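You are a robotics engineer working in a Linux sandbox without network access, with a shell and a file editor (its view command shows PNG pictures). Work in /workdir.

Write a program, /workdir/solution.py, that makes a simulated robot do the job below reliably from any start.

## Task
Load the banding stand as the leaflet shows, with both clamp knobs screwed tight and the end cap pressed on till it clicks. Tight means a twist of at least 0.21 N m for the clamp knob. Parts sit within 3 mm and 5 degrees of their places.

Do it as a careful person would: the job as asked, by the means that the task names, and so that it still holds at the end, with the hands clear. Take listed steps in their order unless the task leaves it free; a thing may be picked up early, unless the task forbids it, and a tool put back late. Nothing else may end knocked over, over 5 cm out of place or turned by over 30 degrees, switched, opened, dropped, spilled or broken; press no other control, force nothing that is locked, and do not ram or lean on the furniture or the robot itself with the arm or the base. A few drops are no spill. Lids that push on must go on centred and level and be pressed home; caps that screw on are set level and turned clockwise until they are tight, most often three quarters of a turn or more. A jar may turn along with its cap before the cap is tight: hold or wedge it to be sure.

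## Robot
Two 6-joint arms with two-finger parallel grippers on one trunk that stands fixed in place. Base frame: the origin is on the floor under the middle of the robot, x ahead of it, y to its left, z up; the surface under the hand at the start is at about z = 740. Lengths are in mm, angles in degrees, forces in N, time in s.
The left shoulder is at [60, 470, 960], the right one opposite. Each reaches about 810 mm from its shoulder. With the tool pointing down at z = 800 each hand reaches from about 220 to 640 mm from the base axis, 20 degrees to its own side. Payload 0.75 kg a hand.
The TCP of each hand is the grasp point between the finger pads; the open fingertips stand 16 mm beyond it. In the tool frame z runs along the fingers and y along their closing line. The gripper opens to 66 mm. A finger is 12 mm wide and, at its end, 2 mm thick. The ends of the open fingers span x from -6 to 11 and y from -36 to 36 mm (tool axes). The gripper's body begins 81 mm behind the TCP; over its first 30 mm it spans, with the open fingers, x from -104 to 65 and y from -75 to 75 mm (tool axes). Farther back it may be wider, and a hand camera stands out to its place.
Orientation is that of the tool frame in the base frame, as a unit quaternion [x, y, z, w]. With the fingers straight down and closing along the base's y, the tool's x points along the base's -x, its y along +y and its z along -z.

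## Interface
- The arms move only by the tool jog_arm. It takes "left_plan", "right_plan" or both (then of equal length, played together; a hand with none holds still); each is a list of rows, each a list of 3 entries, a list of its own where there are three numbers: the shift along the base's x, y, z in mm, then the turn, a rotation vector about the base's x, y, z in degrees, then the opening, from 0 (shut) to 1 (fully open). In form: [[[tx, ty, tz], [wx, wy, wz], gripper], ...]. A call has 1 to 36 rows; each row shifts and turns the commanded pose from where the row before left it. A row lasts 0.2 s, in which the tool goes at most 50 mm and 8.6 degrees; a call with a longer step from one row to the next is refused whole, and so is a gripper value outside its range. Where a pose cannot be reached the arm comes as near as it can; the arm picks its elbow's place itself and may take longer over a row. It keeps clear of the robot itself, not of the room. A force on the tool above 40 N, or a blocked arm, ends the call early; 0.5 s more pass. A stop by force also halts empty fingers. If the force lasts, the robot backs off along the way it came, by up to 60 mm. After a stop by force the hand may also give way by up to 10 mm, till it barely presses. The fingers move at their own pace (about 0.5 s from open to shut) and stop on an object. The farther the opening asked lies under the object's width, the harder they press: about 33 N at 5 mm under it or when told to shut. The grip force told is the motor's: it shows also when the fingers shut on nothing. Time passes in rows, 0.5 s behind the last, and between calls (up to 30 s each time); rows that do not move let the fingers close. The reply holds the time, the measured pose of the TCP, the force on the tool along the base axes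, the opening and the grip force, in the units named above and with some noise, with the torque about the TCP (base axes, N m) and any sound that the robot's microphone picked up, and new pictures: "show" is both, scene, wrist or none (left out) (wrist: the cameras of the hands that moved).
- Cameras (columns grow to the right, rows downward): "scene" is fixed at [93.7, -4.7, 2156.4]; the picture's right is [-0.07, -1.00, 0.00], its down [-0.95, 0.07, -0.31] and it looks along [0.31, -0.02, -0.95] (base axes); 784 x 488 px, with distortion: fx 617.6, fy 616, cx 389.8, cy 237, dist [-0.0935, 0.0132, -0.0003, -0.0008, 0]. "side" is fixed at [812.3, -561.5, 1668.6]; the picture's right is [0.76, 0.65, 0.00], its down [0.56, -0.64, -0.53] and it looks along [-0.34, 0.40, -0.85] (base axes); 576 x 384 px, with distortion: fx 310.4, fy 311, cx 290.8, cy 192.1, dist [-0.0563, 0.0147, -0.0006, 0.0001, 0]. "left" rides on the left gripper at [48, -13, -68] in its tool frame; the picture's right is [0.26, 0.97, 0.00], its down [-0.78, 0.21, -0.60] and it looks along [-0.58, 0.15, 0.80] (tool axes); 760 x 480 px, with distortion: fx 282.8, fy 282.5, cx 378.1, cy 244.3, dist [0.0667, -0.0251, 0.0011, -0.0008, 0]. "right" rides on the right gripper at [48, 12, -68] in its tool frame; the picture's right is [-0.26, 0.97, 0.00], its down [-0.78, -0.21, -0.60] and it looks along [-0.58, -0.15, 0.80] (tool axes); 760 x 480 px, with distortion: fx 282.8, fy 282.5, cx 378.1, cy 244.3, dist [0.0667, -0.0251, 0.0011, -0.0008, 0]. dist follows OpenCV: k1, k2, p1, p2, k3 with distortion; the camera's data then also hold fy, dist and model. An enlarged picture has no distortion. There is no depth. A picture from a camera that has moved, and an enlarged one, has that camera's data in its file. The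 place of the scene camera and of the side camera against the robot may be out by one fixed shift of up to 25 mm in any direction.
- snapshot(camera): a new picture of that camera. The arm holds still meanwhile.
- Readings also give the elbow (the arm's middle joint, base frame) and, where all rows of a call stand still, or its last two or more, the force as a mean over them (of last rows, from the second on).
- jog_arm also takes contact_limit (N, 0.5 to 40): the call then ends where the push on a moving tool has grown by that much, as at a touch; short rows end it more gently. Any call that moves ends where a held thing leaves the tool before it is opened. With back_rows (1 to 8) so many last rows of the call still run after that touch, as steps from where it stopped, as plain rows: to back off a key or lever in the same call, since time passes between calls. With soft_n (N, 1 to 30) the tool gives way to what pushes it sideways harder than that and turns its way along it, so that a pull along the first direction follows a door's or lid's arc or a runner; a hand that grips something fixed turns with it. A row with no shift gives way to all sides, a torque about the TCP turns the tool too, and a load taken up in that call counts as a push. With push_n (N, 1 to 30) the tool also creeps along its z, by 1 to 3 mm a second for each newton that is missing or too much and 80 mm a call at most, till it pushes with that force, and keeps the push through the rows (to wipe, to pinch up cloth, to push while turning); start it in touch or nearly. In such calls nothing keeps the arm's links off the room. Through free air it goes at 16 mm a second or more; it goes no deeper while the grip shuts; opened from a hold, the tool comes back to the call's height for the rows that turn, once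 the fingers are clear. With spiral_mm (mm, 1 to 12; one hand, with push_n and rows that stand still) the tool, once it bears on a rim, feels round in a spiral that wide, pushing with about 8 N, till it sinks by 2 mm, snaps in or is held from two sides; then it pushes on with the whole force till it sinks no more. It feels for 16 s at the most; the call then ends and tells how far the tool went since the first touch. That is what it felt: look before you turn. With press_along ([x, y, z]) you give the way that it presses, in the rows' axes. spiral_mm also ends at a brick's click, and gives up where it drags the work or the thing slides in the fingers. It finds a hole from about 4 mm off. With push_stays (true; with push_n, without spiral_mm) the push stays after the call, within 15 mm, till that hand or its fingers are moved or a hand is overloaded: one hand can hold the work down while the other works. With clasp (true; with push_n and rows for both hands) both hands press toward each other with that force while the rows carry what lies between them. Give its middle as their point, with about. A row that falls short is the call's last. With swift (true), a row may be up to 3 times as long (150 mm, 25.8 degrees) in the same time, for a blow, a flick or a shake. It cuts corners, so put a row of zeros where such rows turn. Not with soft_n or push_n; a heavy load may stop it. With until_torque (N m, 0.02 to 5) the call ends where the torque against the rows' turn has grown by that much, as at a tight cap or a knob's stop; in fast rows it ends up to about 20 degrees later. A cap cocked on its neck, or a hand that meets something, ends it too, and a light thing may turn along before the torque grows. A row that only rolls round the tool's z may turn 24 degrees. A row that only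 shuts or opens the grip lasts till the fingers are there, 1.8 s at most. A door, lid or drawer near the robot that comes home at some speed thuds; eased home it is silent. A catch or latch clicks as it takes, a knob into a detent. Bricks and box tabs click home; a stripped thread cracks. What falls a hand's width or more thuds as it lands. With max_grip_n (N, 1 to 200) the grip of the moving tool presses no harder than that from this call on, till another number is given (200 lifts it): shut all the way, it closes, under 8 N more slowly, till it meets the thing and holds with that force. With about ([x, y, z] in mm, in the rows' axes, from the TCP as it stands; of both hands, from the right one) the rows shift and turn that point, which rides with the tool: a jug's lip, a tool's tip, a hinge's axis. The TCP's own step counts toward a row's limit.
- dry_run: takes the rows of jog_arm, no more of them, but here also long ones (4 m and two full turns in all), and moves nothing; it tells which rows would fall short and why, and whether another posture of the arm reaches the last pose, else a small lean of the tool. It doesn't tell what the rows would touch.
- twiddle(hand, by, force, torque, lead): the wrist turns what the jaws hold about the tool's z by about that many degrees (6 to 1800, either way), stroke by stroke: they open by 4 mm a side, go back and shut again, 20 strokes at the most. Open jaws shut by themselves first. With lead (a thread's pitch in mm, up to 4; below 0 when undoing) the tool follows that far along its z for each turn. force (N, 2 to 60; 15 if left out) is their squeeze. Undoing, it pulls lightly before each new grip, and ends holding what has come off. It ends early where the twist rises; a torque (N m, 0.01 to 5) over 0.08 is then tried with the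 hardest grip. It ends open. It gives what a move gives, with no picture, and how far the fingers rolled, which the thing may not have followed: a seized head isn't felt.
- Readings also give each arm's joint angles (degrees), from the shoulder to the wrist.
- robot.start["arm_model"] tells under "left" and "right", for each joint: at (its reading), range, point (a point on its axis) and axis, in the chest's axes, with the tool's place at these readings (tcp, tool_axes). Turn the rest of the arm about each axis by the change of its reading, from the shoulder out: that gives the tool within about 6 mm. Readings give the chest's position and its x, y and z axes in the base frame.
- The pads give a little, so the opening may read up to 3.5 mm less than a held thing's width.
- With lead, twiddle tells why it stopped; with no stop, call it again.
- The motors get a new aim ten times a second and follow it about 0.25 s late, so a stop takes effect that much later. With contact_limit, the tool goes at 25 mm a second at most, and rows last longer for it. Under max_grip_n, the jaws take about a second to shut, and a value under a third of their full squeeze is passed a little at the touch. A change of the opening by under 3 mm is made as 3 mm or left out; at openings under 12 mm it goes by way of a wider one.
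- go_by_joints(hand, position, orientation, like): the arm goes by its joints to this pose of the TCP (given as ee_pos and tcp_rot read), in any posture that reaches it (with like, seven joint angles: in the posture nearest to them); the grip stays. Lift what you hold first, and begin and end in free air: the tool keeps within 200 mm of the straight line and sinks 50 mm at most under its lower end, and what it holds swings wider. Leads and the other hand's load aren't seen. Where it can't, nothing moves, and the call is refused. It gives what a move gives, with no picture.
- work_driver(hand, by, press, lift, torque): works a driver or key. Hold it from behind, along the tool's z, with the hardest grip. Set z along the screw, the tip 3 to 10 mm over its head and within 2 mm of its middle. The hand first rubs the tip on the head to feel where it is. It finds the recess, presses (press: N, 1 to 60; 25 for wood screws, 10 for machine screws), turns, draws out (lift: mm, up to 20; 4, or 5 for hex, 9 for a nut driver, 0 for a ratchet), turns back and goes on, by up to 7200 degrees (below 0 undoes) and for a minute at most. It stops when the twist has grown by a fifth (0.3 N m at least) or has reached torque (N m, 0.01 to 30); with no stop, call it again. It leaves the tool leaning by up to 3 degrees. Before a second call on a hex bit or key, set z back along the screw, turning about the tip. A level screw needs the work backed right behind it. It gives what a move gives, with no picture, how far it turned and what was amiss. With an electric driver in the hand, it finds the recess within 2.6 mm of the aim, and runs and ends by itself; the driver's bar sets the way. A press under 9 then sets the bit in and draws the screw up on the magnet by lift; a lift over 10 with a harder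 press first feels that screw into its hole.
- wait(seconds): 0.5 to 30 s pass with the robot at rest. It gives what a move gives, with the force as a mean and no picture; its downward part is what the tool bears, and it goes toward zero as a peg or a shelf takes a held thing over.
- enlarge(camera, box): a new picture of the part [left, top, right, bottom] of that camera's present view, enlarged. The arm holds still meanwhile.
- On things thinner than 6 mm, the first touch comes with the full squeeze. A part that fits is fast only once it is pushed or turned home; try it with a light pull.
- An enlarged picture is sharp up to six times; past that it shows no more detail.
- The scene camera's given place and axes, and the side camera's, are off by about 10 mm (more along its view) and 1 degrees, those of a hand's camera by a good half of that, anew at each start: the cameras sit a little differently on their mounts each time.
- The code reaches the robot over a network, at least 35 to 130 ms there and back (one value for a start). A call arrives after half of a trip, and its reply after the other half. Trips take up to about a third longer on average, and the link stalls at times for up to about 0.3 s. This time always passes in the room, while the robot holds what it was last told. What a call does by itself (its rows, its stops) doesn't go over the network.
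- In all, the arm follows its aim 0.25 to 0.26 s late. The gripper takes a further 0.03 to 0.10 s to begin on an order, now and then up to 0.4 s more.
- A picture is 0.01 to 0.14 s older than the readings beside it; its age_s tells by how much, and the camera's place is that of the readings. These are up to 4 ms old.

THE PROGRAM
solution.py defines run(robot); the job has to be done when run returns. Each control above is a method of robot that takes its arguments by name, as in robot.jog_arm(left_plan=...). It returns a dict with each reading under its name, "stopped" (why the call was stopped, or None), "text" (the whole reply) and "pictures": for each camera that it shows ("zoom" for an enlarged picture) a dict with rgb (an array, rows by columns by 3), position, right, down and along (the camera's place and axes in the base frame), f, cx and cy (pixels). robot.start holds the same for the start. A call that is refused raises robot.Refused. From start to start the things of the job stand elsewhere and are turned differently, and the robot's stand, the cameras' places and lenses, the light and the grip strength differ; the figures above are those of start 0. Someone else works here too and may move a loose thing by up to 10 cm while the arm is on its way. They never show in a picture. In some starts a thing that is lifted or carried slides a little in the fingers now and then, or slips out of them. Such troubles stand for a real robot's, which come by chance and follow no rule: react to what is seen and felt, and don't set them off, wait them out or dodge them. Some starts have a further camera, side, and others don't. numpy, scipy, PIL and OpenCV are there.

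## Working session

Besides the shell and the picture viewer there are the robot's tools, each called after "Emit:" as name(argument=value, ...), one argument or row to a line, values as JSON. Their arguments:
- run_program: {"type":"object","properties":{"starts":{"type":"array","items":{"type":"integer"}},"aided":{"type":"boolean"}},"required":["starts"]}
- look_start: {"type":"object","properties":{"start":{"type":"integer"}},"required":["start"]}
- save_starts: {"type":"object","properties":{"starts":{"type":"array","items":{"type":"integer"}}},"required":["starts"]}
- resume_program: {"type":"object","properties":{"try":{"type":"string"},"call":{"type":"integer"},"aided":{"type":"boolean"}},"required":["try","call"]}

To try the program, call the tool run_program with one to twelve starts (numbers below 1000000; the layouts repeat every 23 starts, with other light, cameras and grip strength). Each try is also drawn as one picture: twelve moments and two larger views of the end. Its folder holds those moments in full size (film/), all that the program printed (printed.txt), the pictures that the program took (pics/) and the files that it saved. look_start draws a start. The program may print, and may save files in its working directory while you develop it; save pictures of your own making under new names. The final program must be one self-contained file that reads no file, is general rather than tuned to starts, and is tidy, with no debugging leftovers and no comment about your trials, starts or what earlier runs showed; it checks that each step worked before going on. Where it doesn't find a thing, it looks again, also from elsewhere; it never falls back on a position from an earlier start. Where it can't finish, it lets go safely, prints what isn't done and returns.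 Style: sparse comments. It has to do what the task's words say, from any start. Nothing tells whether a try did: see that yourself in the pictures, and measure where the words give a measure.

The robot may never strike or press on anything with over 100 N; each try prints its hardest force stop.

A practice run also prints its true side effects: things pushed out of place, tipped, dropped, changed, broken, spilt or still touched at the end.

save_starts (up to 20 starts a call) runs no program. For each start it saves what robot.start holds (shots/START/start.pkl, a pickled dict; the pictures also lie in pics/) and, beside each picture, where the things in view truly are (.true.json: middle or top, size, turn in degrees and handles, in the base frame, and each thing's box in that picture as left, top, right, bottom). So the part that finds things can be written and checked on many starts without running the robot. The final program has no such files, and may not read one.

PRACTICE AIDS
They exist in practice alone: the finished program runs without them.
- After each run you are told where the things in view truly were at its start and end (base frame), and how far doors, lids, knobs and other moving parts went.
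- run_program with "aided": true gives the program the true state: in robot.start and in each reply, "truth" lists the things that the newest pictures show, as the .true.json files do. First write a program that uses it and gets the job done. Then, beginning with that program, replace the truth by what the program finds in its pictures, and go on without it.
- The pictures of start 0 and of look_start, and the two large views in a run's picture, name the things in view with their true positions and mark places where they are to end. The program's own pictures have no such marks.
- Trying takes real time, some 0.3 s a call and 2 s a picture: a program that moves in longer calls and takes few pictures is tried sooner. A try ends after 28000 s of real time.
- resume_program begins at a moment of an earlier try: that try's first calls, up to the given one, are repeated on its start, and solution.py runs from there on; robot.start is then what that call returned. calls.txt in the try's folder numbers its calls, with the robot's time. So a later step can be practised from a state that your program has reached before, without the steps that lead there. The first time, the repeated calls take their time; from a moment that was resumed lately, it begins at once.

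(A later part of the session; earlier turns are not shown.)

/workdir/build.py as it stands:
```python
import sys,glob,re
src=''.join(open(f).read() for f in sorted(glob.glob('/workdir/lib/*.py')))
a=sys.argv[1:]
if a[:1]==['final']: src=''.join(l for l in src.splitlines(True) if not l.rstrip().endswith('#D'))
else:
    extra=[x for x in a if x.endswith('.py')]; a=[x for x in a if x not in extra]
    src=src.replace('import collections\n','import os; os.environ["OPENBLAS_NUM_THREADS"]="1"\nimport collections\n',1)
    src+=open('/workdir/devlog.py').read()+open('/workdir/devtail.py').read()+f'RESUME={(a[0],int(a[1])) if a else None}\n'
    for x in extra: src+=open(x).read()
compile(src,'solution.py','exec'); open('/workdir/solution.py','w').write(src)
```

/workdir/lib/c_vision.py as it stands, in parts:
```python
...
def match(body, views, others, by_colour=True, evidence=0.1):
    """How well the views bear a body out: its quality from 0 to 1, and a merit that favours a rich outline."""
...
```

Emit:
run_program(
  starts=[15,16,17,18,19,20,21,22],
)

```text
start 15: the program ran to its end; ended at 1062 s after 590 calls; force stops 0; side effects: none; picture: runs/037_start15/film.png
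truly, at the start (base frame, mm): stand base middle [546.0, -5.0, 813.0], turned -86.0 degrees; brake disc middle [496.0, 242.0, 752.0], turned -76.0 degrees; yellow hub middle [468.0, -447.0, 758.0], turned 4.0 degrees; bundling film reel middle [609.0, 445.0, 794.0], turned 67.0 degrees; blue hub middle [474.0, 329.0, 760.0], turned -76.0 degrees; guide roller middle [583.0, 263.0, 798.0], turned -76.0 degrees; spacer sleeve middle [578.0, -429.0, 763.0], turned -106.0 degrees; green hub middle [443.0, 461.0, 763.0], turned -78.0 degrees; paper band roll middle [664.0, -461.0, 759.0], turned -132.0 degrees; keeper disc middle [460.0, -306.0, 751.0], turned -75.0 degrees; clamp knob middle [436.0, 392.0, 755.0], turned 99.0 degrees; clamp knob middle [654.0, -215.0, 752.0], turned -150.0 degrees; end cap middle [643.0, -313.0, 755.0], turned 60.0 degrees; hub board middle [556.0, -310.0, 753.0], turned -91.0 degrees; hub board middle [518.0, 340.0, 753.0], turned -76.0 degrees
truly, at the end (base frame, mm): stand base middle [546.0, -5.0, 813.0], turned -86.0 degrees; yellow hub middle [539.0, 96.0, 774.0], turned -145.0 degrees; bundling film reel middle [539.0, 96.0, 820.0], turned 17.0 degrees; blue hub middle [539.0, 95.0, 866.0], turned -136.0 degrees; guide roller middle [546.0, -5.0, 804.0], turned 3.0 degrees; spacer sleeve middle [552.0, -105.0, 769.0], turned -73.0 degrees; green hub middle [552.0, -104.0, 800.0], turned 118.0 degrees; paper band roll middle [552.0, -104.0, 807.0], turned -51.0 degrees; keeper disc middle [553.0, -104.0, 826.0], turned -164.0 degrees; clamp knob middle [436.0, 392.0, 755.0], turned 99.0 degrees; clamp knob middle [654.0, -215.0, 752.0], turned -150.0 degrees; end cap middle [546.0, -5.0, 862.0], turned 26.0 degrees; hub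 board middle [518.0, 340.0, 753.0], turned -76.0 degrees; hub board middle [556.0, -310.0, 753.0], turned -91.0 degrees
Trying again: the spacer sleeve is not where it was.
Trying again: the brake disc slipped out of the fingers.
Trying again: there is no way to grasp the clamp knob.
Trying again: there is no way to grasp the clamp knob.
Trying again: there is no way to grasp the clamp knob.
Trying again: there is no way to grasp the clamp knob.
Trying again: there is no way to grasp the clamp knob.
Trying again: there is no way to grasp the clamp knob.
Trying again: there is no way to grasp the clamp knob.
Trying again: there is no way to grasp the clamp knob.
Cannot finish: there is no way to grasp the clamp knob. Not done: clamp knob, clamp knob.

start 16: the program ran to its end; ended at 1237 s after 721 calls; force stops 0; side effects: none; picture: runs/037_start16/film.png
truly, at the start (base frame, mm): stand base middle [454.0, -195.0, 813.0], turned 3.0 degrees; brake disc middle [468.0, 104.0, 752.0], turned -96.0 degrees; yellow hub middle [378.0, -544.0, 760.0], turned -138.0 degrees; bundling film reel middle [633.0, 320.0, 794.0], turned 56.0 degrees; blue hub middle [477.0, 194.0, 760.0], turned -96.0 degrees; guide roller middle [558.0, 95.0, 798.0], turned -96.0 degrees; spacer sleeve middle [331.0, -460.0, 750.0], turned 98.0 degrees; green hub middle [481.0, 339.0, 761.0], turned -129.0 degrees; paper band roll middle [523.0, -535.0, 763.0], turned -95.0 degrees; keeper disc middle [376.0, -406.0, 752.0], turned 170.0 degrees; clamp knob middle [553.0, 262.0, 755.0], turned -93.0 degrees; clamp knob middle [484.0, -334.0, 755.0], turned 104.0 degrees; end cap middle [552.0, -599.0, 747.0], turned -154.0 degrees; hub board middle [459.0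, -448.0, 753.0], turned -96.0 degrees; hub board middle [522.0, 189.0, 753.0], turned -96.0 degrees
truly, at the end (base frame, mm): stand base middle [453.0, -199.0, 813.0], turned 2.0 degrees; brake disc middle [353.0, -202.0, 758.0], turned 133.0 degrees; yellow hub middle [353.0, -201.0, 774.0], turned 97.0 degrees; bundling film reel middle [353.0, -202.0, 820.0], turned -126.0 degrees; blue hub middle [354.0, -202.0, 866.0], turned -148.0 degrees; guide roller middle [453.0, -199.0, 804.0], turned -137.0 degrees; spacer sleeve middle [553.0, -197.0, 769.0], turned 138.0 degrees; green hub middle [553.0, -197.0, 800.0], turned -174.0 degrees; paper band roll middle [553.0, -197.0, 807.0], turned 0.0 degrees; keeper disc middle [553.0, -196.0, 826.0], turned 148.0 degrees; clamp knob middle [353.0, -202.0, 885.0], turned 51.0 degrees; clamp knob middle [553.0, -196.0, 837.0], turned 51.0 degrees; end cap middle [453.0, -199.0, 862.0], turned -81.0 degrees; hub board middle [459.0, -448.0, 753.0], turned -96.0 degrees
Trying again: the green hub is not where it was.
Trying again: the green hub slipped out of the fingers.
The stand is loaded, the end cap has clicked and both knobs are tight.

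start 17: the program ran to its end; ended at 1058 s after 645 calls; force stops 0; side effects: none; picture: runs/037_start17/film.png
truly, at the start (base frame, mm): stand base middle [518.0, -36.0, 813.0], turned -87.0 degrees; brake disc middle [459.0, 217.0, 752.0], turned -93.0 degrees; yellow hub middle [520.0, -440.0, 760.0], turned -149.0 degrees; bundling film reel middle [557.0, 419.0, 798.0], turned -94.0 degrees; blue hub middle [464.0, 307.0, 760.0], turned -93.0 degrees; guide roller middle [549.0, 212.0, 798.0], turned -93.0 degrees; spacer sleeve middle [424.0, -421.0, 755.0], turned 94.0 degrees; green hub middle [456.0, 411.0, 764.0], turned -109.0 degrees; paper band roll middle [474.0, -284.0, 763.0], turned 10.0 degrees; keeper disc middle [628.0, -488.0, 750.0], turned 141.0 degrees; clamp knob middle [554.0, 302.0, 755.0], turned 87.0 degrees; clamp knob middle [605.0, -325.0, 755.0], turned 95.0 degrees; end cap middle [632.0, -366.0, 747.0], turned 9.0 degrees; hub board middle [527.0, -356.0, 753.0], turned -87.0 degrees
truly, at the end (base frame, mm): stand base middle [518.0, -36.0, 813.0], turned -87.0 degrees; brake disc middle [511.0, 64.0, 758.0], turned 157.0 degrees; yellow hub middle [512.0, 64.0, 774.0], turned -29.0 degrees; bundling film reel middle [512.0, 65.0, 820.0], turned -114.0 degrees; blue hub middle [512.0, 64.0, 866.0], turned -144.0 degrees; guide roller middle [518.0, -35.0, 804.0], turned -1.0 degrees; spacer sleeve middle [524.0, -136.0, 769.0], turned 159.0 degrees; green hub middle [524.0, -135.0, 800.0], turned -170.0 degrees; paper band roll middle [523.0, -134.0, 807.0], turned 39.0 degrees; keeper disc middle [524.0, -135.0, 826.0], turned -150.0 degrees; clamp knob middle [512.0, 64.0, 885.0], turned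 -64.0 degrees; clamp knob middle [524.0, -135.0, 837.0], turned -40.0 degrees; end cap middle [518.0, -36.0, 862.0], turned 58.0 degrees; hub board middle [509.0, 304.0, 753.0], turned -93.0 degrees; hub board middle [527.0, -356.0, 753.0], turned -87.0 degrees
The stand is loaded, the end cap has clicked and both knobs are tight.

start 18: the program ran to its end; ended at 1155 s after 729 calls; force stops 0; side effects: none; picture: runs/037_start18/film.png
truly, at the start (base frame, mm): stand base middle [538.0, -64.0, 813.0], turned -90.0 degrees; brake disc middle [492.0, 169.0, 752.0], turned -88.0 degrees; yellow hub middle [416.0, -517.0, 757.0], turned -64.0 degrees; bundling film reel middle [636.0, 386.0, 795.0], turned -173.0 degrees; blue hub middle [490.0, 259.0, 760.0], turned -88.0 degrees; guide roller middle [582.0, 172.0, 798.0], turned -88.0 degrees; spacer sleeve middle [438.0, -225.0, 750.0], turned -176.0 degrees; green hub middle [492.0, 380.0, 764.0], turned -176.0 degrees; paper band roll middle [631.0, -309.0, 760.0], turned -6.0 degrees; keeper disc middle [611.0, -425.0, 752.0], turned 56.0 degrees; clamp knob middle [603.0, 318.0, 755.0], turned 93.0 degrees; clamp knob middle [588.0, -522.0, 752.0], turned 117.0 degrees; end cap middle [525.0, -266.0, 755.0], turned 59.0 degrees; hub board middle [526.0, -384.0, 753.0], turned -90.0 degrees; hub board middle [535.0, 260.0, 753.0], turned -88.0 degrees
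truly, at the end (base frame, mm): stand base middle [538.0, -64.0, 813.0], turned -90.0 degrees; brake disc middle [538.0, 36.0, 758.0], turned 165.0 degrees; yellow hub middle [539.0, 36.0, 774.0], turned 105.0 degrees; bundling film reel middle [539.0, 36.0, 820.0], turned 127.0 degrees; blue hub middle [538.0, 36.0, 866.0], turned -158.0 degrees; guide roller middle [538.0, -65.0, 804.0], turned -139.0 degrees; spacer sleeve middle [538.0, -164.0, 769.0], turned 177.0 degrees; green hub middle [537.0, -164.0, 800.0], turned 96.0 degrees; paper band roll middle [537.0, -164.0, 807.0], turned 23.0 degrees; keeper disc middle [537.0, -164.0, 826.0], turned 145.0 degrees; clamp knob middle [538.0, 36.0, 885.0], turned -94.0 degrees; clamp knob middle [538.0, -164.0, 837.0], turned 93.0 degrees; end cap middle [538.0, -64.0, 862.0], turned 30.0 degrees; hub board middle [526.0, -384.0, 753.0], turned -90.0 degrees; hub board middle [535.0, 260.0, 753.0], turned -88.0 degrees
The stand is loaded, the end cap has clicked and both knobs are tight.

start 19: the program ran to its end; ended at 1177 s after 800 calls; force stops 0; side effects: none; picture: runs/037_start19/film.png
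truly, at the start (base frame, mm): stand base middle [508.0, -147.0, 813.0], turned -176.0 degrees; brake disc middle [553.0, 159.0, 752.0], turned -88.0 degrees; yellow hub middle [437.0, -497.0, 760.0], turned 135.0 degrees; bundling film reel middle [647.0, 451.0, 768.0], turned -170.0 degrees; blue hub middle [549.0, 249.0, 760.0], turned -88.0 degrees; guide roller middle [643.0, 163.0, 798.0], turned -88.0 degrees; spacer sleeve middle [424.0, -383.0, 755.0], turned -163.0 degrees; green hub middle [543.0, 387.0, 762.0], turned 161.0 degrees; paper band roll middle [546.0, -477.0, 763.0], turned 109.0 degrees; keeper disc middle [613.0, -289.0, 752.0], turned 153.0 degrees; clamp knob middle [639.0, 252.0, 755.0], turned 92.0 degrees; clamp knob middle [530.0, -336.0, 755.0], turned 178.0 degrees; end cap middle [464.0, -341.0, 755.0], turned -141.0 degrees; hub board middle [531.0, -391.0, 753.0], turned -93.0 degrees; hub board middle [594.0, 251.0, 753.0], turned -88.0 degrees
truly, at the end (base frame, mm): stand base middle [508.0, -147.0, 813.0], turned -176.0 degrees; brake disc middle [608.0, -140.0, 758.0], turned 174.0 degrees; yellow hub middle [608.0, -139.0, 774.0], turned 115.0 degrees; bundling film reel middle [608.0, -139.0, 820.0], turned -104.0 degrees; blue hub middle [608.0, -139.0, 866.0], turned -178.0 degrees; guide roller middle [508.0, -147.0, 804.0], turned -160.0 degrees; spacer sleeve middle [408.0, -155.0, 769.0], turned -107.0 degrees; green hub middle [408.0, -154.0, 800.0], turned 12.0 degrees; paper band roll middle [408.0, -154.0, 807.0], turned 88.0 degrees; keeper disc middle [409.0, -155.0, 826.0], turned 121.0 degrees; clamp knob middle [639.0, 252.0, 755.0], turned 92.0 degrees; clamp knob middle [408.0, -155.0, 837.0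], turned 50.0 degrees; end cap middle [508.0, -147.0, 862.0], turned -121.0 degrees; hub board middle [531.0, -390.0, 753.0], turned -93.0 degrees
Cannot finish: the clamp knob does not stay in its place. Not done: clamp knob, clamp knob.

start 20: the program ran to its end; ended at 1334 s after 808 calls; force stops 0; side effects: none; picture: runs/037_start20/film.png
truly, at the start (base frame, mm): stand base middle [526.0, -108.0, 813.0], turned -93.0 degrees; brake disc middle [497.0, 133.0, 752.0], turned -86.0 degrees; yellow hub middle [513.0, -346.0, 760.0], turned -171.0 degrees; bundling film reel middle [686.0, 346.0, 768.0], turned 95.0 degrees; blue hub middle [491.0, 223.0, 760.0], turned -86.0 degrees; guide roller middle [587.0, 139.0, 798.0], turned -86.0 degrees; spacer sleeve middle [386.0, -314.0, 750.0], turned -99.0 degrees; green hub middle [482.0, 333.0, 764.0], turned -94.0 degrees; paper band roll middle [536.0, -489.0, 763.0], turned -9.0 degrees; keeper disc middle [393.0, -405.0, 749.0], turned -85.0 degrees; clamp knob middle [581.0, 228.0, 755.0], turned 94.0 degrees; clamp knob middle [599.0, -511.0, 747.0], turned -76.0 degrees; end cap middle [386.0, -547.0, 747.0], turned 139.0 degrees; hub board middle [497.0, -427.0, 753.0], turned -93.0 degrees; hub board middle [536.0, 226.0, 753.0], turned -86.0 degrees
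truly, at the end (base frame, mm): stand base middle [525.0, -108.0, 813.0], turned -93.0 degrees; brake disc middle [531.0, -8.0, 758.0], turned 174.0 degrees; yellow hub middle [532.0, -8.0, 774.0], turned -120.0 degrees; bundling film reel middle [532.0, -9.0, 820.0], turned -96.0 degrees; blue hub middle [531.0, -9.0, 866.0], turned 174.0 degrees; guide roller middle [526.0, -109.0, 804.0], turned -135.0 degrees; spacer sleeve middle [520.0, -208.0, 769.0], turned 21.0 degrees; green hub middle [519.0, -209.0, 800.0], turned 101.0 degrees; paper band roll middle [519.0, -208.0, 807.0], turned -57.0 degrees; keeper disc middle [519.0, -208.0, 826.0], turned -163.0 degrees; clamp knob middle [531.0, -9.0, 885.0], turned -74.0 degrees; clamp knob middle [519.0, -208.0, 837.0], turned -165.0 degrees; end cap middle [525.0, -108.0, 862.0], turned 169.0 degrees; hub board middle [496.0, -427.0, 753.0], turned -94.0 degrees
Trying again: the paper roll slipped out of the fingers.
The stand is loaded, the end cap has clicked and both knobs are tight.

start 21: the program ran to its end; ended at 1285 s after 781 calls; force stops 0; side effects: none; picture: runs/037_start21/film.png
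truly, at the start (base frame, mm): stand base middle [541.0, -173.0, 813.0], turned 166.0 degrees; brake disc middle [543.0, 111.0, 752.0], turned -91.0 degrees; yellow hub middle [498.0, -543.0, 760.0], turned -175.0 degrees; bundling film reel middle [702.0, 300.0, 795.0], turned 92.0 degrees; blue hub middle [490.0, 333.0, 756.0], turned -59.0 degrees; guide roller middle [633.0, 110.0, 798.0], turned -91.0 degrees; spacer sleeve middle [627.0, -334.0, 763.0], turned 57.0 degrees; green hub middle [605.0, 314.0, 764.0], turned -123.0 degrees; paper band roll middle [671.0, -577.0, 760.0], turned -49.0 degrees; keeper disc middle [568.0, -457.0, 752.0], turned 178.0 degrees; clamp knob middle [634.0, 200.0, 755.0], turned 89.0 degrees; clamp knob middle [676.0, -409.0, 749.0], turned -31.0 degrees; end cap middle [488.0, -326.0, 755.0], turned -102.0 degrees; hub board middle [578.0, -446.0, 753.0], turned -86.0 degrees; hub board middle [589.0, 200.0, 753.0], turned -91.0 degrees
truly, at the end (base frame, mm): stand base middle [541.0, -173.0, 813.0], turned 166.0 degrees; brake disc middle [638.0, -197.0, 758.0], turned 153.0 degrees; yellow hub middle [639.0, -196.0, 774.0], turned -1.0 degrees; bundling film reel middle [639.0, -195.0, 820.0], turned -91.0 degrees; blue hub middle [638.0, -196.0, 866.0], turned -150.0 degrees; guide roller middle [542.0, -173.0, 804.0], turned -173.0 degrees; spacer sleeve middle [445.0, -149.0, 769.0], turned 17.0 degrees; green hub middle [445.0, -149.0, 800.0], turned 174.0 degrees; paper band roll middle [445.0, -149.0, 807.0], turned 1.0 degrees; keeper disc middle [444.0, -149.0, 826.0], turned -142.0 degrees; clamp knob middle [638.0, -197.0, 885.0], turned -155.0 degrees; clamp knob middle [444.0, -149.0, 837.0], turned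 -32.0 degrees; end cap middle [541.0, -173.0, 862.0], turned -130.0 degrees
Trying again: the yellow hub slipped out of the fingers.
The stand is loaded, the end cap has clicked and both knobs are tight.

start 22: the program ran to its end; ended at 1337 s after 799 calls; force stops 0; side effects: none; picture: runs/037_start22/film.png
truly, at the start (base frame, mm): stand base middle [538.0, -80.0, 813.0], turned -93.0 degrees; brake disc middle [493.0, 161.0, 752.0], turned -94.0 degrees; yellow hub middle [460.0, -541.0, 760.0], turned 168.0 degrees; bundling film reel middle [591.0, 370.0, 798.0], turned 7.0 degrees; blue hub middle [500.0, 251.0, 760.0], turned -94.0 degrees; guide roller middle [583.0, 154.0, 798.0], turned -94.0 degrees; spacer sleeve middle [589.0, -481.0, 763.0], turned 69.0 degrees; green hub middle [447.0, 393.0, 761.0], turned -168.0 degrees; paper band roll middle [569.0, -550.0, 761.0], turned 175.0 degrees; keeper disc middle [490.0, -402.0, 752.0], turned -174.0 degrees; clamp knob middle [590.0, 244.0, 755.0], turned 86.0 degrees; clamp knob middle [414.0, -439.0, 753.0], turned -59.0 degrees; end cap middle [601.0, -337.0, 749.0], turned 105.0 degrees; hub board middle [509.0, -415.0, 753.0], turned -85.0 degrees
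truly, at the end (base frame, mm): stand base middle [538.0, -80.0, 813.0], turned -93.0 degrees; brake disc middle [544.0, 19.0, 758.0], turned 166.0 degrees; yellow hub middle [544.0, 19.0, 774.0], turned -55.0 degrees; bundling film reel middle [545.0, 19.0, 820.0], turned 6.0 degrees; blue hub middle [544.0, 19.0, 866.0], turned -144.0 degrees; guide roller middle [539.0, -80.0, 804.0], turned -144.0 degrees; green hub middle [533.0, -181.0, 800.0], turned 134.0 degrees; paper band roll middle [533.0, -181.0, 807.0], turned -85.0 degrees; keeper disc middle [533.0, -180.0, 826.0], turned -142.0 degrees; clamp knob middle [544.0, 20.0, 885.0], turned -127.0 degrees; clamp knob middle [533.0, -180.0, 837.0], turned 81.0 degrees; end cap middle [538.0, -80.0, 862.0], turned -107.0 degrees; hub board middle [509.0, -415.0, 753.0], turned -85.0 degrees
The stand is loaded, the end cap has clicked and both knobs are tight.
```

View /workdir/runs/037_start15/film.png

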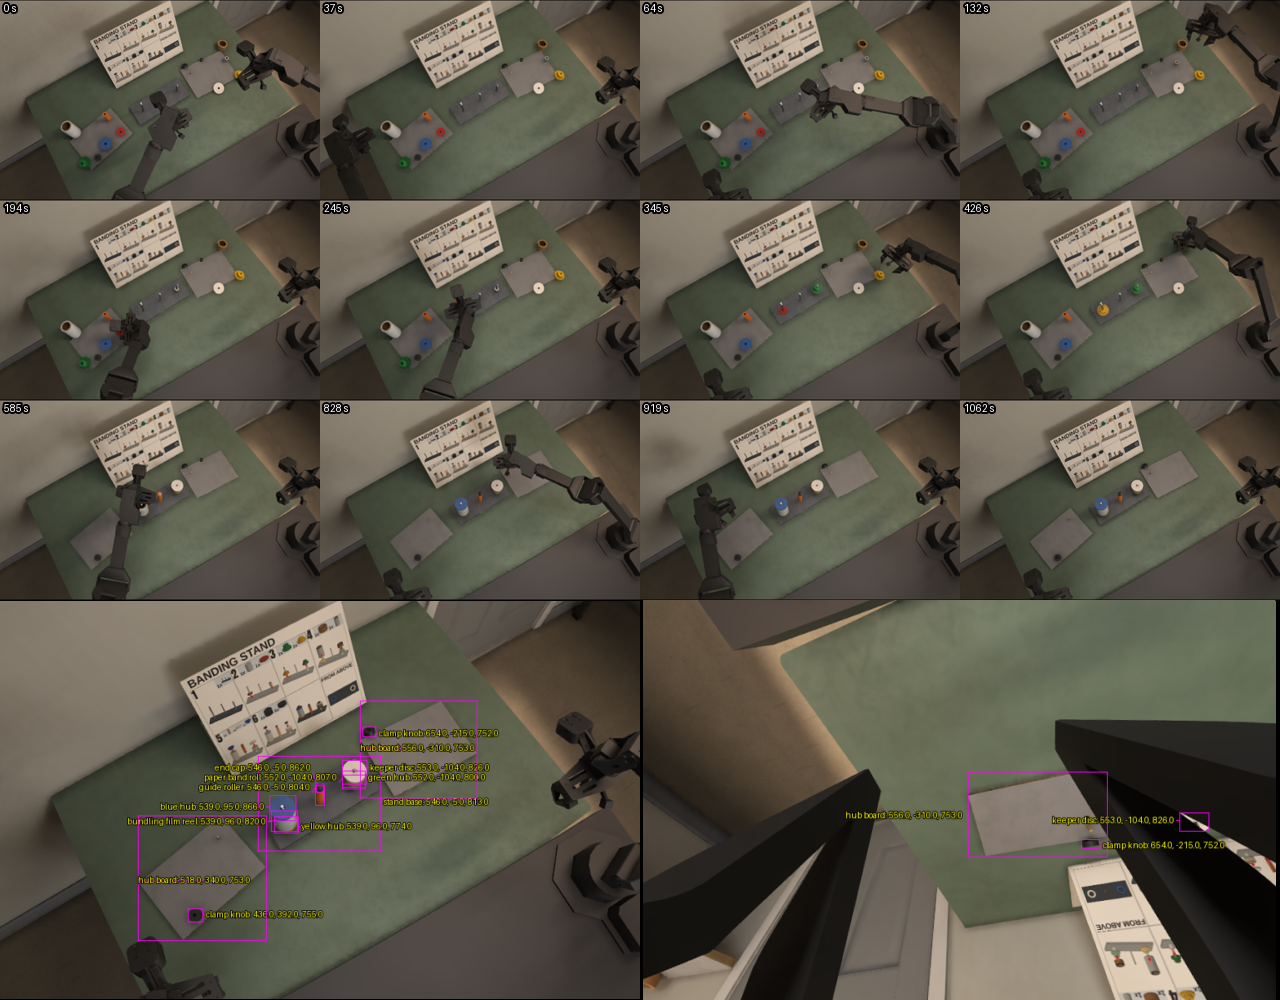

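```bash
cd /workdir && ls runs/037_start19/ runs/037_start19/pics | wc -l; ls runs/037_start19/pics | tail -6; sed -n '1,3p;560,600p' runs/037_start19/calls.txt | cut -c1-140; cat mont.py; ls runs/037_start15/pics | tail -4
```

```text
355
844_right.json
844_right.png
846_right.json
846_right.png
854_right.json
854_right.png
1 0.1 s snapshot
2 0.2 s snapshot
3 4.9 s jog_arm
560 908.0 s jog_arm
561 908.1 s snapshot
562 913.6 s jog_arm
563 913.7 s snapshot
564 915.7 s jog_arm
565 916.7 s jog_arm
566 917.7 s jog_arm
567 918.6 s jog_arm
568 919.4 s jog_arm
569 920.2 s jog_arm
570 921.0 s jog_arm
571 922.0 s jog_arm
572 922.7 s jog_arm
573 923.5 s jog_arm
574 924.4 s jog_arm
575 925.1 s jog_arm
576 926.0 s jog_arm
577 926.9 s jog_arm
578 927.7 s jog_arm
579 928.5 s jog_arm
580 929.3 s jog_arm
581 930.1 s jog_arm
582 930.9 s jog_arm
583 931.7 s jog_arm
584 932.5 s jog_arm
585 933.3 s jog_arm
586 934.1 s jog_arm
587 935.1 s jog_arm
588 937.3 s jog_arm
589 937.4 s snapshot
590 942.0 s jog_arm
591 942.1 s snapshot
592 944.1 s jog_arm
593 945.1 s jog_arm
594 945.9 s jog_arm
595 946.6 s jog_arm
596 947.5 s jog_arm
597 948.4 s jog_arm
598 950.6 s jog_arm
599 950.7 s snapshot
600 952.8 s jog_arm
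import sys,glob,numpy as np,cv2
from PIL import Image
from devlog import load
def mont(ims,cols,out='/workdir/v/a.png',scale=1):
    ims=[cv2.resize(i,None,fx=scale,fy=scale,interpolation=cv2.INTER_AREA) if scale!=1 else i for i in ims]
    ims=[i if i.ndim==3 else np.dstack([i]*3) for i in ims]
    w=max(i.shape[1] for i in ims);h=max(i.shape[0] for i in ims)
    M=np.zeros((h*((len(ims)+cols-1)//cols),w*cols,3),np.uint8)
    for k,i in enumerate(ims): M[k//cols*h:k//cols*h+i.shape[0],k%cols*w:k%cols*w+i.shape[1]]=i
    Image.fromarray(M).save(out)
if __name__=='__main__':
    d,a,b,sl,cols,sc=sys.argv[1:7]; ims=[]
    for f in sorted(glob.glob(d+'/log/*')):
        n=int(f[-8:-4])
        if int(a)<=n<=int(b):
            for c,p in load(f)[2]['pictures'].items():
                im=np.ascontiguousarray(p['rgb'] if c in('scene','side') else p['rgb'][::-1,::-1]); cv2.putText(im,f'{n}{c[0]}',(5,470),0,1.3,(255,0,255),3); ims.append(im)
    print(len(ims)); mont(eval('ims['+sl+']'),int(cols),scale=float(sc))
638_right.json
638_right.png
640_right.json
640_right.png
```

```bash
cd /workdir && python build.py && grep -n -B8 -A8 "quality, length = np.average" lib/c_vision.py
```

```text
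264-
265-
266-def match(body, views, others, by_colour=True, evidence=0.1):
267-    """How well the views bear a body out: its quality from 0 to 1, and a merit that favours a rich outline."""
268-    seen = sightings_of([(view, body) for view in views], others)
269-    weights = np.array([s.share for s in seen])
270-    if weights.sum() < 0.1:
271-        return NO_MATCH
272:    quality, length = np.average([(s.support(by_colour and body.shape.extent < 20), s.length) for s in seen], 0, weights)
273-    quality *= min(1.0, weights.sum() / evidence)
274-    if body.shape is SHAPES["spacer sleeve"]:
275-        quality *= 1.15  # it mirrors the table, which hides some of its edges
276-    if by_colour and body.shape.colour:
277-        quality *= min(1.0, 0.3 + 1.4 * np.average([s.colour_share() for s in seen], weights=weights))
278-    return Match(body, quality, quality * math.sqrt(length))
279-
280-
```

Emit:
run_program(
  starts=[15,19],
  aided=true,
)

```text
start 15: the program ran to its end; ended at 975 s after 540 calls; force stops 0; side effects: none; picture: runs/038_start15/film.png
truly, at the start (base frame, mm): stand base middle [546.0, -5.0, 813.0], turned -86.0 degrees; brake disc middle [496.0, 242.0, 752.0], turned -76.0 degrees; yellow hub middle [468.0, -447.0, 758.0], turned 4.0 degrees; bundling film reel middle [609.0, 445.0, 794.0], turned 67.0 degrees; blue hub middle [474.0, 329.0, 760.0], turned -76.0 degrees; guide roller middle [583.0, 263.0, 798.0], turned -76.0 degrees; spacer sleeve middle [578.0, -429.0, 763.0], turned -106.0 degrees; green hub middle [443.0, 461.0, 763.0], turned -78.0 degrees; paper band roll middle [664.0, -461.0, 759.0], turned -132.0 degrees; keeper disc middle [460.0, -306.0, 751.0], turned -75.0 degrees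; clamp knob middle [436.0, 392.0, 755.0], turned 99.0 degrees; clamp knob middle [654.0, -215.0, 752.0], turned -150.0 degrees; end cap middle [643.0, -313.0, 755.0], turned 60.0 degrees; hub board middle [556.0, -310.0, 753.0], turned -91.0 degrees; hub board middle [518.0, 340.0, 753.0], turned -76.0 degrees
truly, at the end (base frame, mm): stand base middle [546.0, -5.0, 813.0], turned -86.0 degrees; yellow hub middle [540.0, 95.0, 774.0], turned -145.0 degrees; bundling film reel middle [540.0, 95.0, 820.0], turned 12.0 degrees; blue hub middle [540.0, 95.0, 866.0], turned -136.0 degrees; guide roller middle [545.0, -4.0, 804.0], turned 3.0 degrees; spacer sleeve middle [552.0, -105.0, 769.0], turned -162.0 degrees; green hub middle [553.0, -104.0, 800.0], turned 122.0 degrees; paper band roll middle [554.0, -105.0, 807.0], turned -52.0 degrees; keeper disc middle [552.0, -104.0, 826.0], turned -165.0 degrees; clamp knob middle [436.0, 392.0, 755.0], turned 99.0 degrees; clamp knob middle [654.0, -215.0, 752.0], turned -151.0 degrees; end cap middle [546.0, -5.0, 862.0], turned 30.0 degrees; hub board middle [518.0, 340.0, 753.0], turned -76.0 degrees; hub board middle [556.0, -310.0, 753.0], turned -91.0 degrees
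Trying again: there is no way to grasp the clamp knob.
Trying again: there is no way to grasp the clamp knob.
Trying again: there is no way to grasp the clamp knob.
Trying again: there is no way to grasp the clamp knob.
Trying again: there is no way to grasp the clamp knob.
Trying again: there is no way to grasp the clamp knob.
Trying again: there is no way to grasp the clamp knob.
Trying again: there is no way to grasp the clamp knob.
Cannot finish: there is no way to grasp the clamp knob. Not done: clamp knob, clamp knob.

start 19: the program ran to its end; ended at 1228 s after 841 calls; force stops 1, the hardest at 40 N; side effects: none; picture: runs/038_start19/film.png
truly, at the start (base frame, mm): stand base middle [508.0, -147.0, 813.0], turned -176.0 degrees; brake disc middle [553.0, 159.0, 752.0], turned -88.0 degrees; yellow hub middle [437.0, -497.0, 760.0], turned 135.0 degrees; bundling film reel middle [647.0, 451.0, 768.0], turned -170.0 degrees; blue hub middle [549.0, 249.0, 760.0], turned -88.0 degrees; guide roller middle [643.0, 163.0, 798.0], turned -88.0 degrees; spacer sleeve middle [424.0, -383.0, 755.0], turned -163.0 degrees; green hub middle [543.0, 387.0, 762.0], turned 161.0 degrees; paper band roll middle [546.0, -477.0, 763.0], turned 109.0 degrees; keeper disc middle [613.0, -289.0, 752.0], turned 153.0 degrees; clamp knob middle [639.0, 252.0, 755.0], turned 92.0 degrees; clamp knob middle [530.0, -336.0, 755.0], turned 178.0 degrees; end cap middle [464.0, -341.0, 755.0], turned -141.0 degrees; hub board middle [531.0, -391.0, 753.0], turned -93.0 degrees; hub board middle [594.0, 251.0, 753.0], turned -88.0 degrees
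truly, at the end (base frame, mm): stand base middle [508.0, -147.0, 813.0], turned -176.0 degrees; brake disc middle [608.0, -140.0, 758.0], turned 171.0 degrees; yellow hub middle [608.0, -140.0, 774.0], turned 115.0 degrees; bundling film reel middle [608.0, -140.0, 820.0], turned -104.0 degrees; blue hub middle [608.0, -140.0, 866.0], turned -179.0 degrees; guide roller middle [508.0, -147.0, 804.0], turned -159.0 degrees; spacer sleeve middle [408.0, -155.0, 769.0], turned -108.0 degrees; green hub middle [408.0, -154.0, 800.0], turned 11.0 degrees; paper band roll middle [409.0, -155.0, 807.0], turned 87.0 degrees; keeper disc middle [408.0, -155.0, 826.0], turned 129.0 degrees; clamp knob middle [639.0, 253.0, 755.0], turned 92.0 degrees; clamp knob middle [408.0, -154.0, 837.0], turned -8.0 degrees; end cap middle [508.0, -147.0, 862.0], turned -121.0 degrees; hub board middle [531.0, -390.0, 753.0], turned -93.0 degrees
Trying again: the brake disc is not where it was.
Cannot finish: the clamp knob does not stay in its place. Not done: clamp knob, clamp knob.
```

```bash
cd /workdir && grep -E "seated|STOP|stroke" runs/038_start19/out.txt | cut -c1-130 | head -50; grep -n -A28 "^5[5-7][0-9] stroke" runs/038_start19/out.txt | cut -d- -f2- | grep -v twist | cut -c1-110 | head -30; echo; grep -E "LOOK_FOR|TROUBLE" runs/038_start15/out.txt | head -5
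```

```text
90 seated [-0.7 -1.2  1.9] 0.6
154 seated [-0.4 -0.3  0.7] 0.2
181 seated [-0.9  1.1  0.5] 0.2
211 seated [-0.4 -0.6  1.5] 0.3
231 seated [ 0.9  0.2 -0.6] 0.6
272 seated [ 0.1  0.5 -0.5] 1.5
314 seated [-0.7 -0.3  1.4] 0.1
332 seated [-0.7 -0.3  1.9] 0.3
368 seated [ 0.2 -0.1  0.1] 0.6
388 seated [ 0.7  0.1 -0.6] 0.4
397 STOP stopped in row 1 (right hand): the force on the tool passed its limit at 40 N (the readings are from
399 seated [ 0.1  0.5 -1.7] 0.6
422 seated [-0.2 -0.9  3.8] 0.3
425 stroke right 0 330 0 4.4
434 stroke right 0 330 330 3.2
443 stroke right 0 330 660 2.2
452 stroke right 0 330 990 1.0
501 stroke right 0 330 1320 -0.1
550 stroke right 0 330 1650 -1.3
574 seated [ 0.2  0.6 -3. ] 0.1
576 stroke right 0 330 0 -1.7
584 seated [-0.6 -0.  -3.1] 0.5
586 stroke right 0 330 0 -2.7
594 seated [-0.7  0.1 -2.9] 0.8
596 stroke right 0 330 0 -1.9
616 seated [-0.5  0.5 -3.2] 1.0
618 stroke right 0 330 0 -1.7
626 seated [-0.6  0.1 -3.1] 1.0
628 stroke right 0 330 0 -2.1
637 seated [-0.7  0.1 -3.2] 1.1
639 stroke right 0 330 0 -1.9
648 seated [-0.8  0.1 -3.2] 1.1
650 stroke right 0 330 0 -1.9
659 seated [-0.7  0.1 -3.1] 1.3
661 stroke right 0 330 0 -1.8
670 seated [-0.6  0.  -2.9] 1.2
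672 stroke right 0 330 0 -1.9
681 seated [-0.7  0.  -3.1] 1.2
683 stroke right 0 330 0 -1.8
692 seated [-0.7  0.  -3.2] 1.3
694 stroke right 0 330 0 -1.9
703 seated [-0.7  0.  -3.1] 1.2
705 stroke right 0 330 0 -2.0
714 seated [-0.8  0.  -3.1] 1.4
716 stroke right 0 330 0 -1.8
725 seated [-0.8 -0.1 -3.2] 1.4
727 stroke right 0 330 0 -2.0
736 seated [-0.6 -0.  -2.9] 1.6
738 stroke right 0 330 0 -1.9
747 seated [-0.6  0.  -2.9] 1.4
1.3
551 close_in [-0.7  0.1  0.8] [0.6 0.6 1.8]
552 width 30.6 31.4
574 confirm  0.65 [ 0.9  0.5 -0. ] 0.0 [100, 96]
574 confirm clamp knob 0.84 [ 1.8  1.  -1.7] 0.4 [100, 98, 99, 99]
574 ==== CHECKPOINT clamp knob t None cpu 86
574 seated [ 0.2  0.6 -3. ] 0.1
576 confirm  0.66 [-0.8  0.  -0.4] 0.0 [100, 96]
576 confirm clamp knob 0.85 [-1.5 -0.8  0.9] 0.1 [100, 97, 97, 97]
1.7
577 close_in [ 0.6 -0.2  0.3] [1.6 0.6 0.9]
578 width 30.4 31.4
584 confirm  0.66 [-0.2  0.1  0.2] 0.0 [100, 96]
584 confirm clamp knob 0.81 [-0.3  0.3 -1.1] 0.4 [100, 96, 95, 95]
584 ==== CHECKPOINT clamp knob t None cpu 87
584 seated [-0.6 -0.  -3.1] 0.5
586 confirm  0.67 [-0.1 -0.1 -0.4] 0.0 [100, 95]
586 confirm clamp knob 0.85 [-0.2 -0.6 -0.1] 0.1 [100, 96, 97, 97]
586 stroke right 0 330 0 -2.7
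587 close_in [ 1.1 -0.3  0.5] [0.7 0.5 1.6]
588 width 30.4 31.4
594 confirm  0.63 [ 0.2 -0.   0.2] 0.0 [100, 96]
594 confirm clamp knob 0.81 [0.4 0.5 0.1] 0.2 [100, 96, 96, 96]
594 ==== CHECKPOINT clamp knob t None cpu 88
594 seated [-0.7  0.1 -2.9] 0.8
596 confirm  0.65 [-0.2 -0.  -0. ] 0.0 [100, 97]
596 confirm clamp knob 0.83 [-0.2 -0.4  1. ] 0.1 [100, 96, 96, 96]
596 stroke right 0 330 0 -1.9
597 close_in [ 0.7 -0.3  0.2] [0.8 0.2 0.9]
598 width 30.0 31.4

338 TROUBLE there is no way to grasp the clamp knob
345 LOOK_FOR clamp knob 230 3 0.7 (array([ 655.7, -213. ,  752.8]), 39)
351 LOOK_FOR clamp knob 130 3 0.76 (array([ 655.8, -213.2,  752.9]), 38)
351 TROUBLE there is no way to grasp the clamp knob
358 LOOK_FOR clamp knob 230 3 0.74 (array([ 655.7, -213. ,  752.6]), 39)
```

```bash
cd /workdir && cat > t39.py <<'E'
import glob,re,numpy as np
R={}
for f in sorted(glob.glob('runs/0[23][1235678]_*/out.txt')):
    name=None;last={}
    for l in open(f):
        if 'CHECKPOINT' in l: name=l.split('CHECKPOINT ')[1].split(' t ')[0]
        m=re.match(r'(\d+) seated \[(.*)\] (.*)',l)
        if m:
            v=[float(x) for x in m[2].split()]+[float(m[3])]
            if name in('clamp knob',) and v[2]>2.6: continue
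            R.setdefault(name,[]).append(v+[f[5:-8]])
for n,v in R.items():
    a=np.array([x[:4] for x in v]); r=np.hypot(a[:,0],a[:,1])
    print(f'{n:14s}',len(a),'z',np.percentile(a[:,2],[0,5,50,95,100]).round(1),'xy',np.percentile(r,[50,95,100]).round(1),'tilt',np.percentile(a[:,3],[50,95,100]).round(1))
E
python t39.py; grep -E "^(38[89]|39[0-9]) " runs/038_start19/out.txt | cut -c1-200; cat lib/d_arm.py | sed -n 1,171p
```

```text
spacer sleeve  41 z [-0.6 -0.5  0.6  1.6  1.9] xy [0.6 1.6 4.2] tilt [0.2 0.5 0.6]
brake disc     39 z [-0.8 -0.7 -0.1  0.6  1. ] xy [0.7 1.7 1.8] tilt [0.2 0.5 0.6]
green hub      39 z [-1.  -0.8  0.   0.6  0.7] xy [0.6 1.5 2.3] tilt [0.2 0.3 0.4]
yellow hub     38 z [-0.5 -0.2  0.3  0.9  1.5] xy [0.8 1.6 2.2] tilt [0.1 0.3 0.4]
paper roll     37 z [-1.9 -1.8 -1.2 -0.5 -0.2] xy [0.8 1.1 1.9] tilt [0.3 1.2 1.4]
film reel      36 z [-2.3 -1.9 -1.4 -0.6  0. ] xy [1.  1.8 1.9] tilt [0.8 1.1 1.5]
guide roller   36 z [-1.4 -1.   0.3  0.8  1.4] xy [0.8 1.5 1.9] tilt [0.1 0.6 0.8]
keeper disc    36 z [-0.2 -0.1  0.6  1.1  1.9] xy [0.7 1.3 1.4] tilt [0.3 0.4 0.5]
blue hub       35 z [-1.  -0.7  0.1  0.5  0.8] xy [0.7 1.4 1.6] tilt [0.2 0.5 0.6]
end cap        70 z [-1.7 -1.5 -0.2  0.6  0.9] xy [0.6 1.5 1.7] tilt [0.2 0.5 0.7]
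clamp knob     90 z [-3.4 -3.2 -1.2 -0.1  0.3] xy [0.6 1.2 1.7] tilt [0.5 1.4 1.6]
388 confirm  0.75 [-0.6 -1.1 -0. ] 0.0 [100, 96]
388 confirm end cap 0.91 [ 0.2 -0.1 -1.2] 0.4 [100, 95, 98, 98]
388 ==== CHECKPOINT end cap t None cpu 78
388 seated [ 0.7  0.1 -0.6] 0.4
390 confirm  0.75 [-0.2 -0.1  0. ] 0.0 [100, 96]
390 confirm end cap 0.91 [-0.2  0.4  0.3] 0.2 [100, 96, 96, 96]
391 home 0 [0.2 0.6 1.1]
392 lower 0.0 [0.6 1.2 3.9] [ 0.3 -0.6 10.3] 0.0
393 press 3 [0.6 1.3 2.9] [ 0.2 -0.4  0.3] [-0.7 -1.1  9.7]
394 press 6 [0.6 1.3 2.8] [ 0.3 -0.4  0.2] [-0.3 -0.3 12.1]
395 press 9 [1.2 1.  2.5] [ 0.3 -0.5  0.2] [ 1.8 -0.6 13.5]
396 press 12 [1.1 0.9 2.4] [ 0.4 -0.4  0.1] [ 2.5  1.3 14. ]
397 HEARD snap
397 STOP stopped in row 1 (right hand): the force on the tool passed its limit at 40 N (the readings are from
397 press 15 [0.4 0.6 2.6] [ 0.4 -0.2 -0. ] [1.4 1.2 0.7]
399 confirm  0.73 [-0.1  0.1  0.1] 0.0 [100, 96]
399 confirm end cap 0.9 [-0.6  0.1 -1.2] 0.1 [100, 95, 96, 97]
399 ==== CHECKPOINT end cap t None cpu 79
399 seated [ 0.1  0.5 -1.7] 0.6
399 ==== CHECKPOINT clamp knob t None cpu 79
399 plan clamp knob right 3.7 direct tilt 0 (0.0, 10, [15, 37, 95, 1, 38, -6]) (1.6, 10, [40, 25, 97, 6, 49, -34])
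# ---------------------------------------------------------------- arm control

PLAY, PLAY_UNDER_LOAD = np.array([0.09, 0.03, 0.42, 0.18, 0.19, 0.19]), np.array([0, 0.78, 0, 0, 0, 0])
SAG = np.array([0.0, 1.25, 0.7, 6.0, 3.2, 0.0])
STIFFNESS = np.array([3.0, 5.2, 6.3, 0.8, 1.9, 0.15])  # N m per degree
LEAST_STEP = np.array([0.08, 0.1, 0.15, 0.3, 0.2, 0.3])
RUN_UP = np.array([0.5, 1.0, 1.4, 1.5, 1.6, 1.5])


def gravity_load(side, q, beyond_wrist=70.0):
    """The lever, in half metres, of a downward force about each joint."""
    elbow, wrist, _ = arm_frames(side, q)
    mass = apply(wrist, [beyond_wrist, 0, 0])
    axes = [UP, elbow[:3, 1], elbow[:3, 1], elbow[:3, 0], (wrist @ turn(x=-q[5]))[:3, 1], UP]
    pivots = [SHOULDER[side], SHOULDER[side], elbow[:3, 3]] + [wrist[:3, 3]] * 3
    return (np.cross(UP, mass - pivots) * axes).sum(1) / 500


def swing(start, end, pace=1.0):
    count = max(1, math.ceil(np.max(np.abs(end - start) / [3.5, 3.5, 5, 7, 7, 7]) / pace))
    return [start + (end - start) * (i + 1) / count for i in range(count)]


def within_limits(q):
    return q is not None and np.all((q > JOINT_LOW) & (q < JOINT_HIGH))


class Arm:
    """Works in true joint angles and allows for misreadings, sag and friction."""

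    def __init__(self, robot, side):
        self.robot, self.side = robot, side
        self.offset = Unknown([2, 1, 1, 4, 3, 4])
        self.flex = Unknown([0.01, 0.4, 0.6, 1.5, 1.5, 0.01])
        self.footing = Unknown([3, 3, 4, 0.4, 0.4])
        self.errors = [self.offset, self.flex, self.footing]
        self.eye = Unknown([8, 8, 8, 0.6, 0.6, 0.6])
        self.play = np.zeros(6)
        self.opening, self.span, self.level, self.clicked = FULL_OPENING, 0.0, 110.0, False
        self.held = self.view = None
        self.note(robot.start)
        self.aim, self.landings = self.command_for(self.q), 0
        picture = robot.snapshot(camera=side)["pictures"][side]
        self.mount = inverse(forward(side, self.reading)) @ camera_pose(picture)

    def note(self, reply):
        key = self.side + "_"
        tool = shift(*reply[key + "ee_pos"])
        tool[:3, :3] = Rotation.from_quat(reply[key + "tcp_rot"]).as_matrix()
        self.reading = solve_joints(self.side, tool, reply[key + "joint angles"][5] < 0)
        self.width = reply[key + "width"]
        self.force = np.array(reply[key + "contact_force"])
        self.torque = np.array(reply[key + "wrist_torque"])
        self.clicked |= any(sound in (reply.get("heard") or "") for sound in ("snap", "click"))

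    def misreading(self, q):
        return self.offset.x + self.flex.x * gravity_load(self.side, q)

    @property
    def q(self):
        return self.reading + self.misreading(self.reading)

    @property
    def tool(self):
        return self.forward(self.q)

    def base(self):
        return shift(*self.footing.x[:3]) @ turn_about(SHOULDER[self.side], [*self.footing.x[3:], 0])

    def forward(self, q):
        return self.base() @ forward(self.side, q)

    def solve(self, tool):
        return solve_joints(self.side, inverse(self.base()) @ tool)

    def lens(self):
        return shift(*self.eye.x[:3]) @ self.mount @ turn(*self.eye.x[3:])

    def command_for(self, q):
        return forward(self.side, q - self.misreading(q) - SAG * gravity_load(self.side, q) + self.play)

    def rows_to(self, goal):
        move, spin = step_between(self.aim, goal)
        count = max(1, math.ceil(max(norm(move) / 48, norm(spin) / 8.3)))
        self.aim = goal
        return [[(move / count).tolist(), (spin / count).tolist(), self.opening / FULL_OPENING]] * count

    def follow(self, path, rest=0, touching=False, **options):
        """Runs along joint poses; returns why it was stopped, if it was."""
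        rows, before = [], self.q
        idle = np.abs(np.array([before, *path]) - before).max(0) < LEAST_STEP
        path = [np.where(idle, before, q) for q in path]
        for last, q in zip([before] + path, path):
            play = (PLAY + PLAY_UNDER_LOAD * gravity_load(self.side, q)) * np.where(idle, 0.3, 1)
            self.play = np.clip(self.play + 8 * (q - last), -play, play)
            rows += self.rows_to(self.command_for(q))
        rows += self.rows_to(self.aim) * rest
        for first in range(0, len(rows), 36):
            reply = self.robot.jog_arm(**{self.side + "_plan": rows[first:first + 36]}, show="none", **options)
            self.note(reply)
            if reply.get("heard"): log("HEARD", reply["heard"])  #D
            if reply["stopped"]:
                break
        if reply["stopped"]:
            self.aim, self.landings = self.command_for(self.q), 0
            log("STOP", reply["stopped"][:100])  #D
        elif not touching:
            self.aim = blend(self.aim, self.command_for(self.q), max(0.35, 1 / (1.3 + self.landings)))
            self.landings += 1
        if self.held and not self.grasps():
            raise Trouble(f"the {self.held.name} slipped out of the fingers")
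        return reply["stopped"]

    def grasps(self):
        return -6 < self.width - self.span < 3.5

    def pushing(self, q, force):
        return q + force * 0.5 * gravity_load(self.side, q, HAND) / STIFFNESS

    def move(self, path, rest=0):
        if self.follow(path, rest):
            raise Astray("the arm was stopped on its way")

    def grip(self, span):
        self.opening, self.span = 0.0, span
        self.follow([], rest=1, touching=True)

    def release(self, opening):
        """Takes the strain off the arm, then opens the fingers."""
        self.follow([self.q], touching=True)
        self.opening = min(opening, FULL_OPENING)
        self.follow([], rest=1, touching=True)

    def look(self):
        self.view = View(self, self.robot.snapshot(camera=self.side)["pictures"][self.side])
        return self.view

    def magnify(self, view, point, times):
        half = view.size / (2 * times)
        middle = np.clip(view.project(point), half, view.size - half)
        frame = [int(edge) for edge in (*middle - half, *middle + half)]
        return View(self, self.robot.enlarge(camera=self.side, box=frame)["pictures"]["zoom"])

    def line(self, goal, pace=20.0, start=None):
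        start = self.tool if start is None else start
        move, spin = step_between(start, goal)
        count = max(1, math.ceil(max(norm(move) / pace, norm(spin) / 6)))
        return self.through([blend(start, goal, (i + 1) / count) for i in range(count)])

    def through(self, tools):
        path = [self.solve(tool) for tool in tools]
        if any(q is None for q in path):
            raise Trouble("a pose is out of reach")
        return path

    def raised(self, q, height):
        tool = self.forward(q)
        rise = max(0.0, height - tool[2, 3])
        straight = self.solve(shift(z=rise) @ tool)
        if within_limits(straight) and np.abs(straight - q).max() < 60:
            return straight
        return q - np.array([0, 1, 0, 0, 0, 0]) * rise / norm((tool[:3, 3] - SHOULDER[self.side])[:2]) / DEG

    def run_up(self, goal):
        """A path to a pose on which every joint arrives moving as it will when the hand goes further down."""
        q, above = self.through([goal, shift(z=12) @ goal])
        way = q - above
        way = np.where(way < -0.01, -1, 1) * np.maximum(np.abs(way), RUN_UP)
        return swing(self.q, q - way, 0.4) + [q - way * share for share in (1, 0.6, 0.25, 0)]
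```

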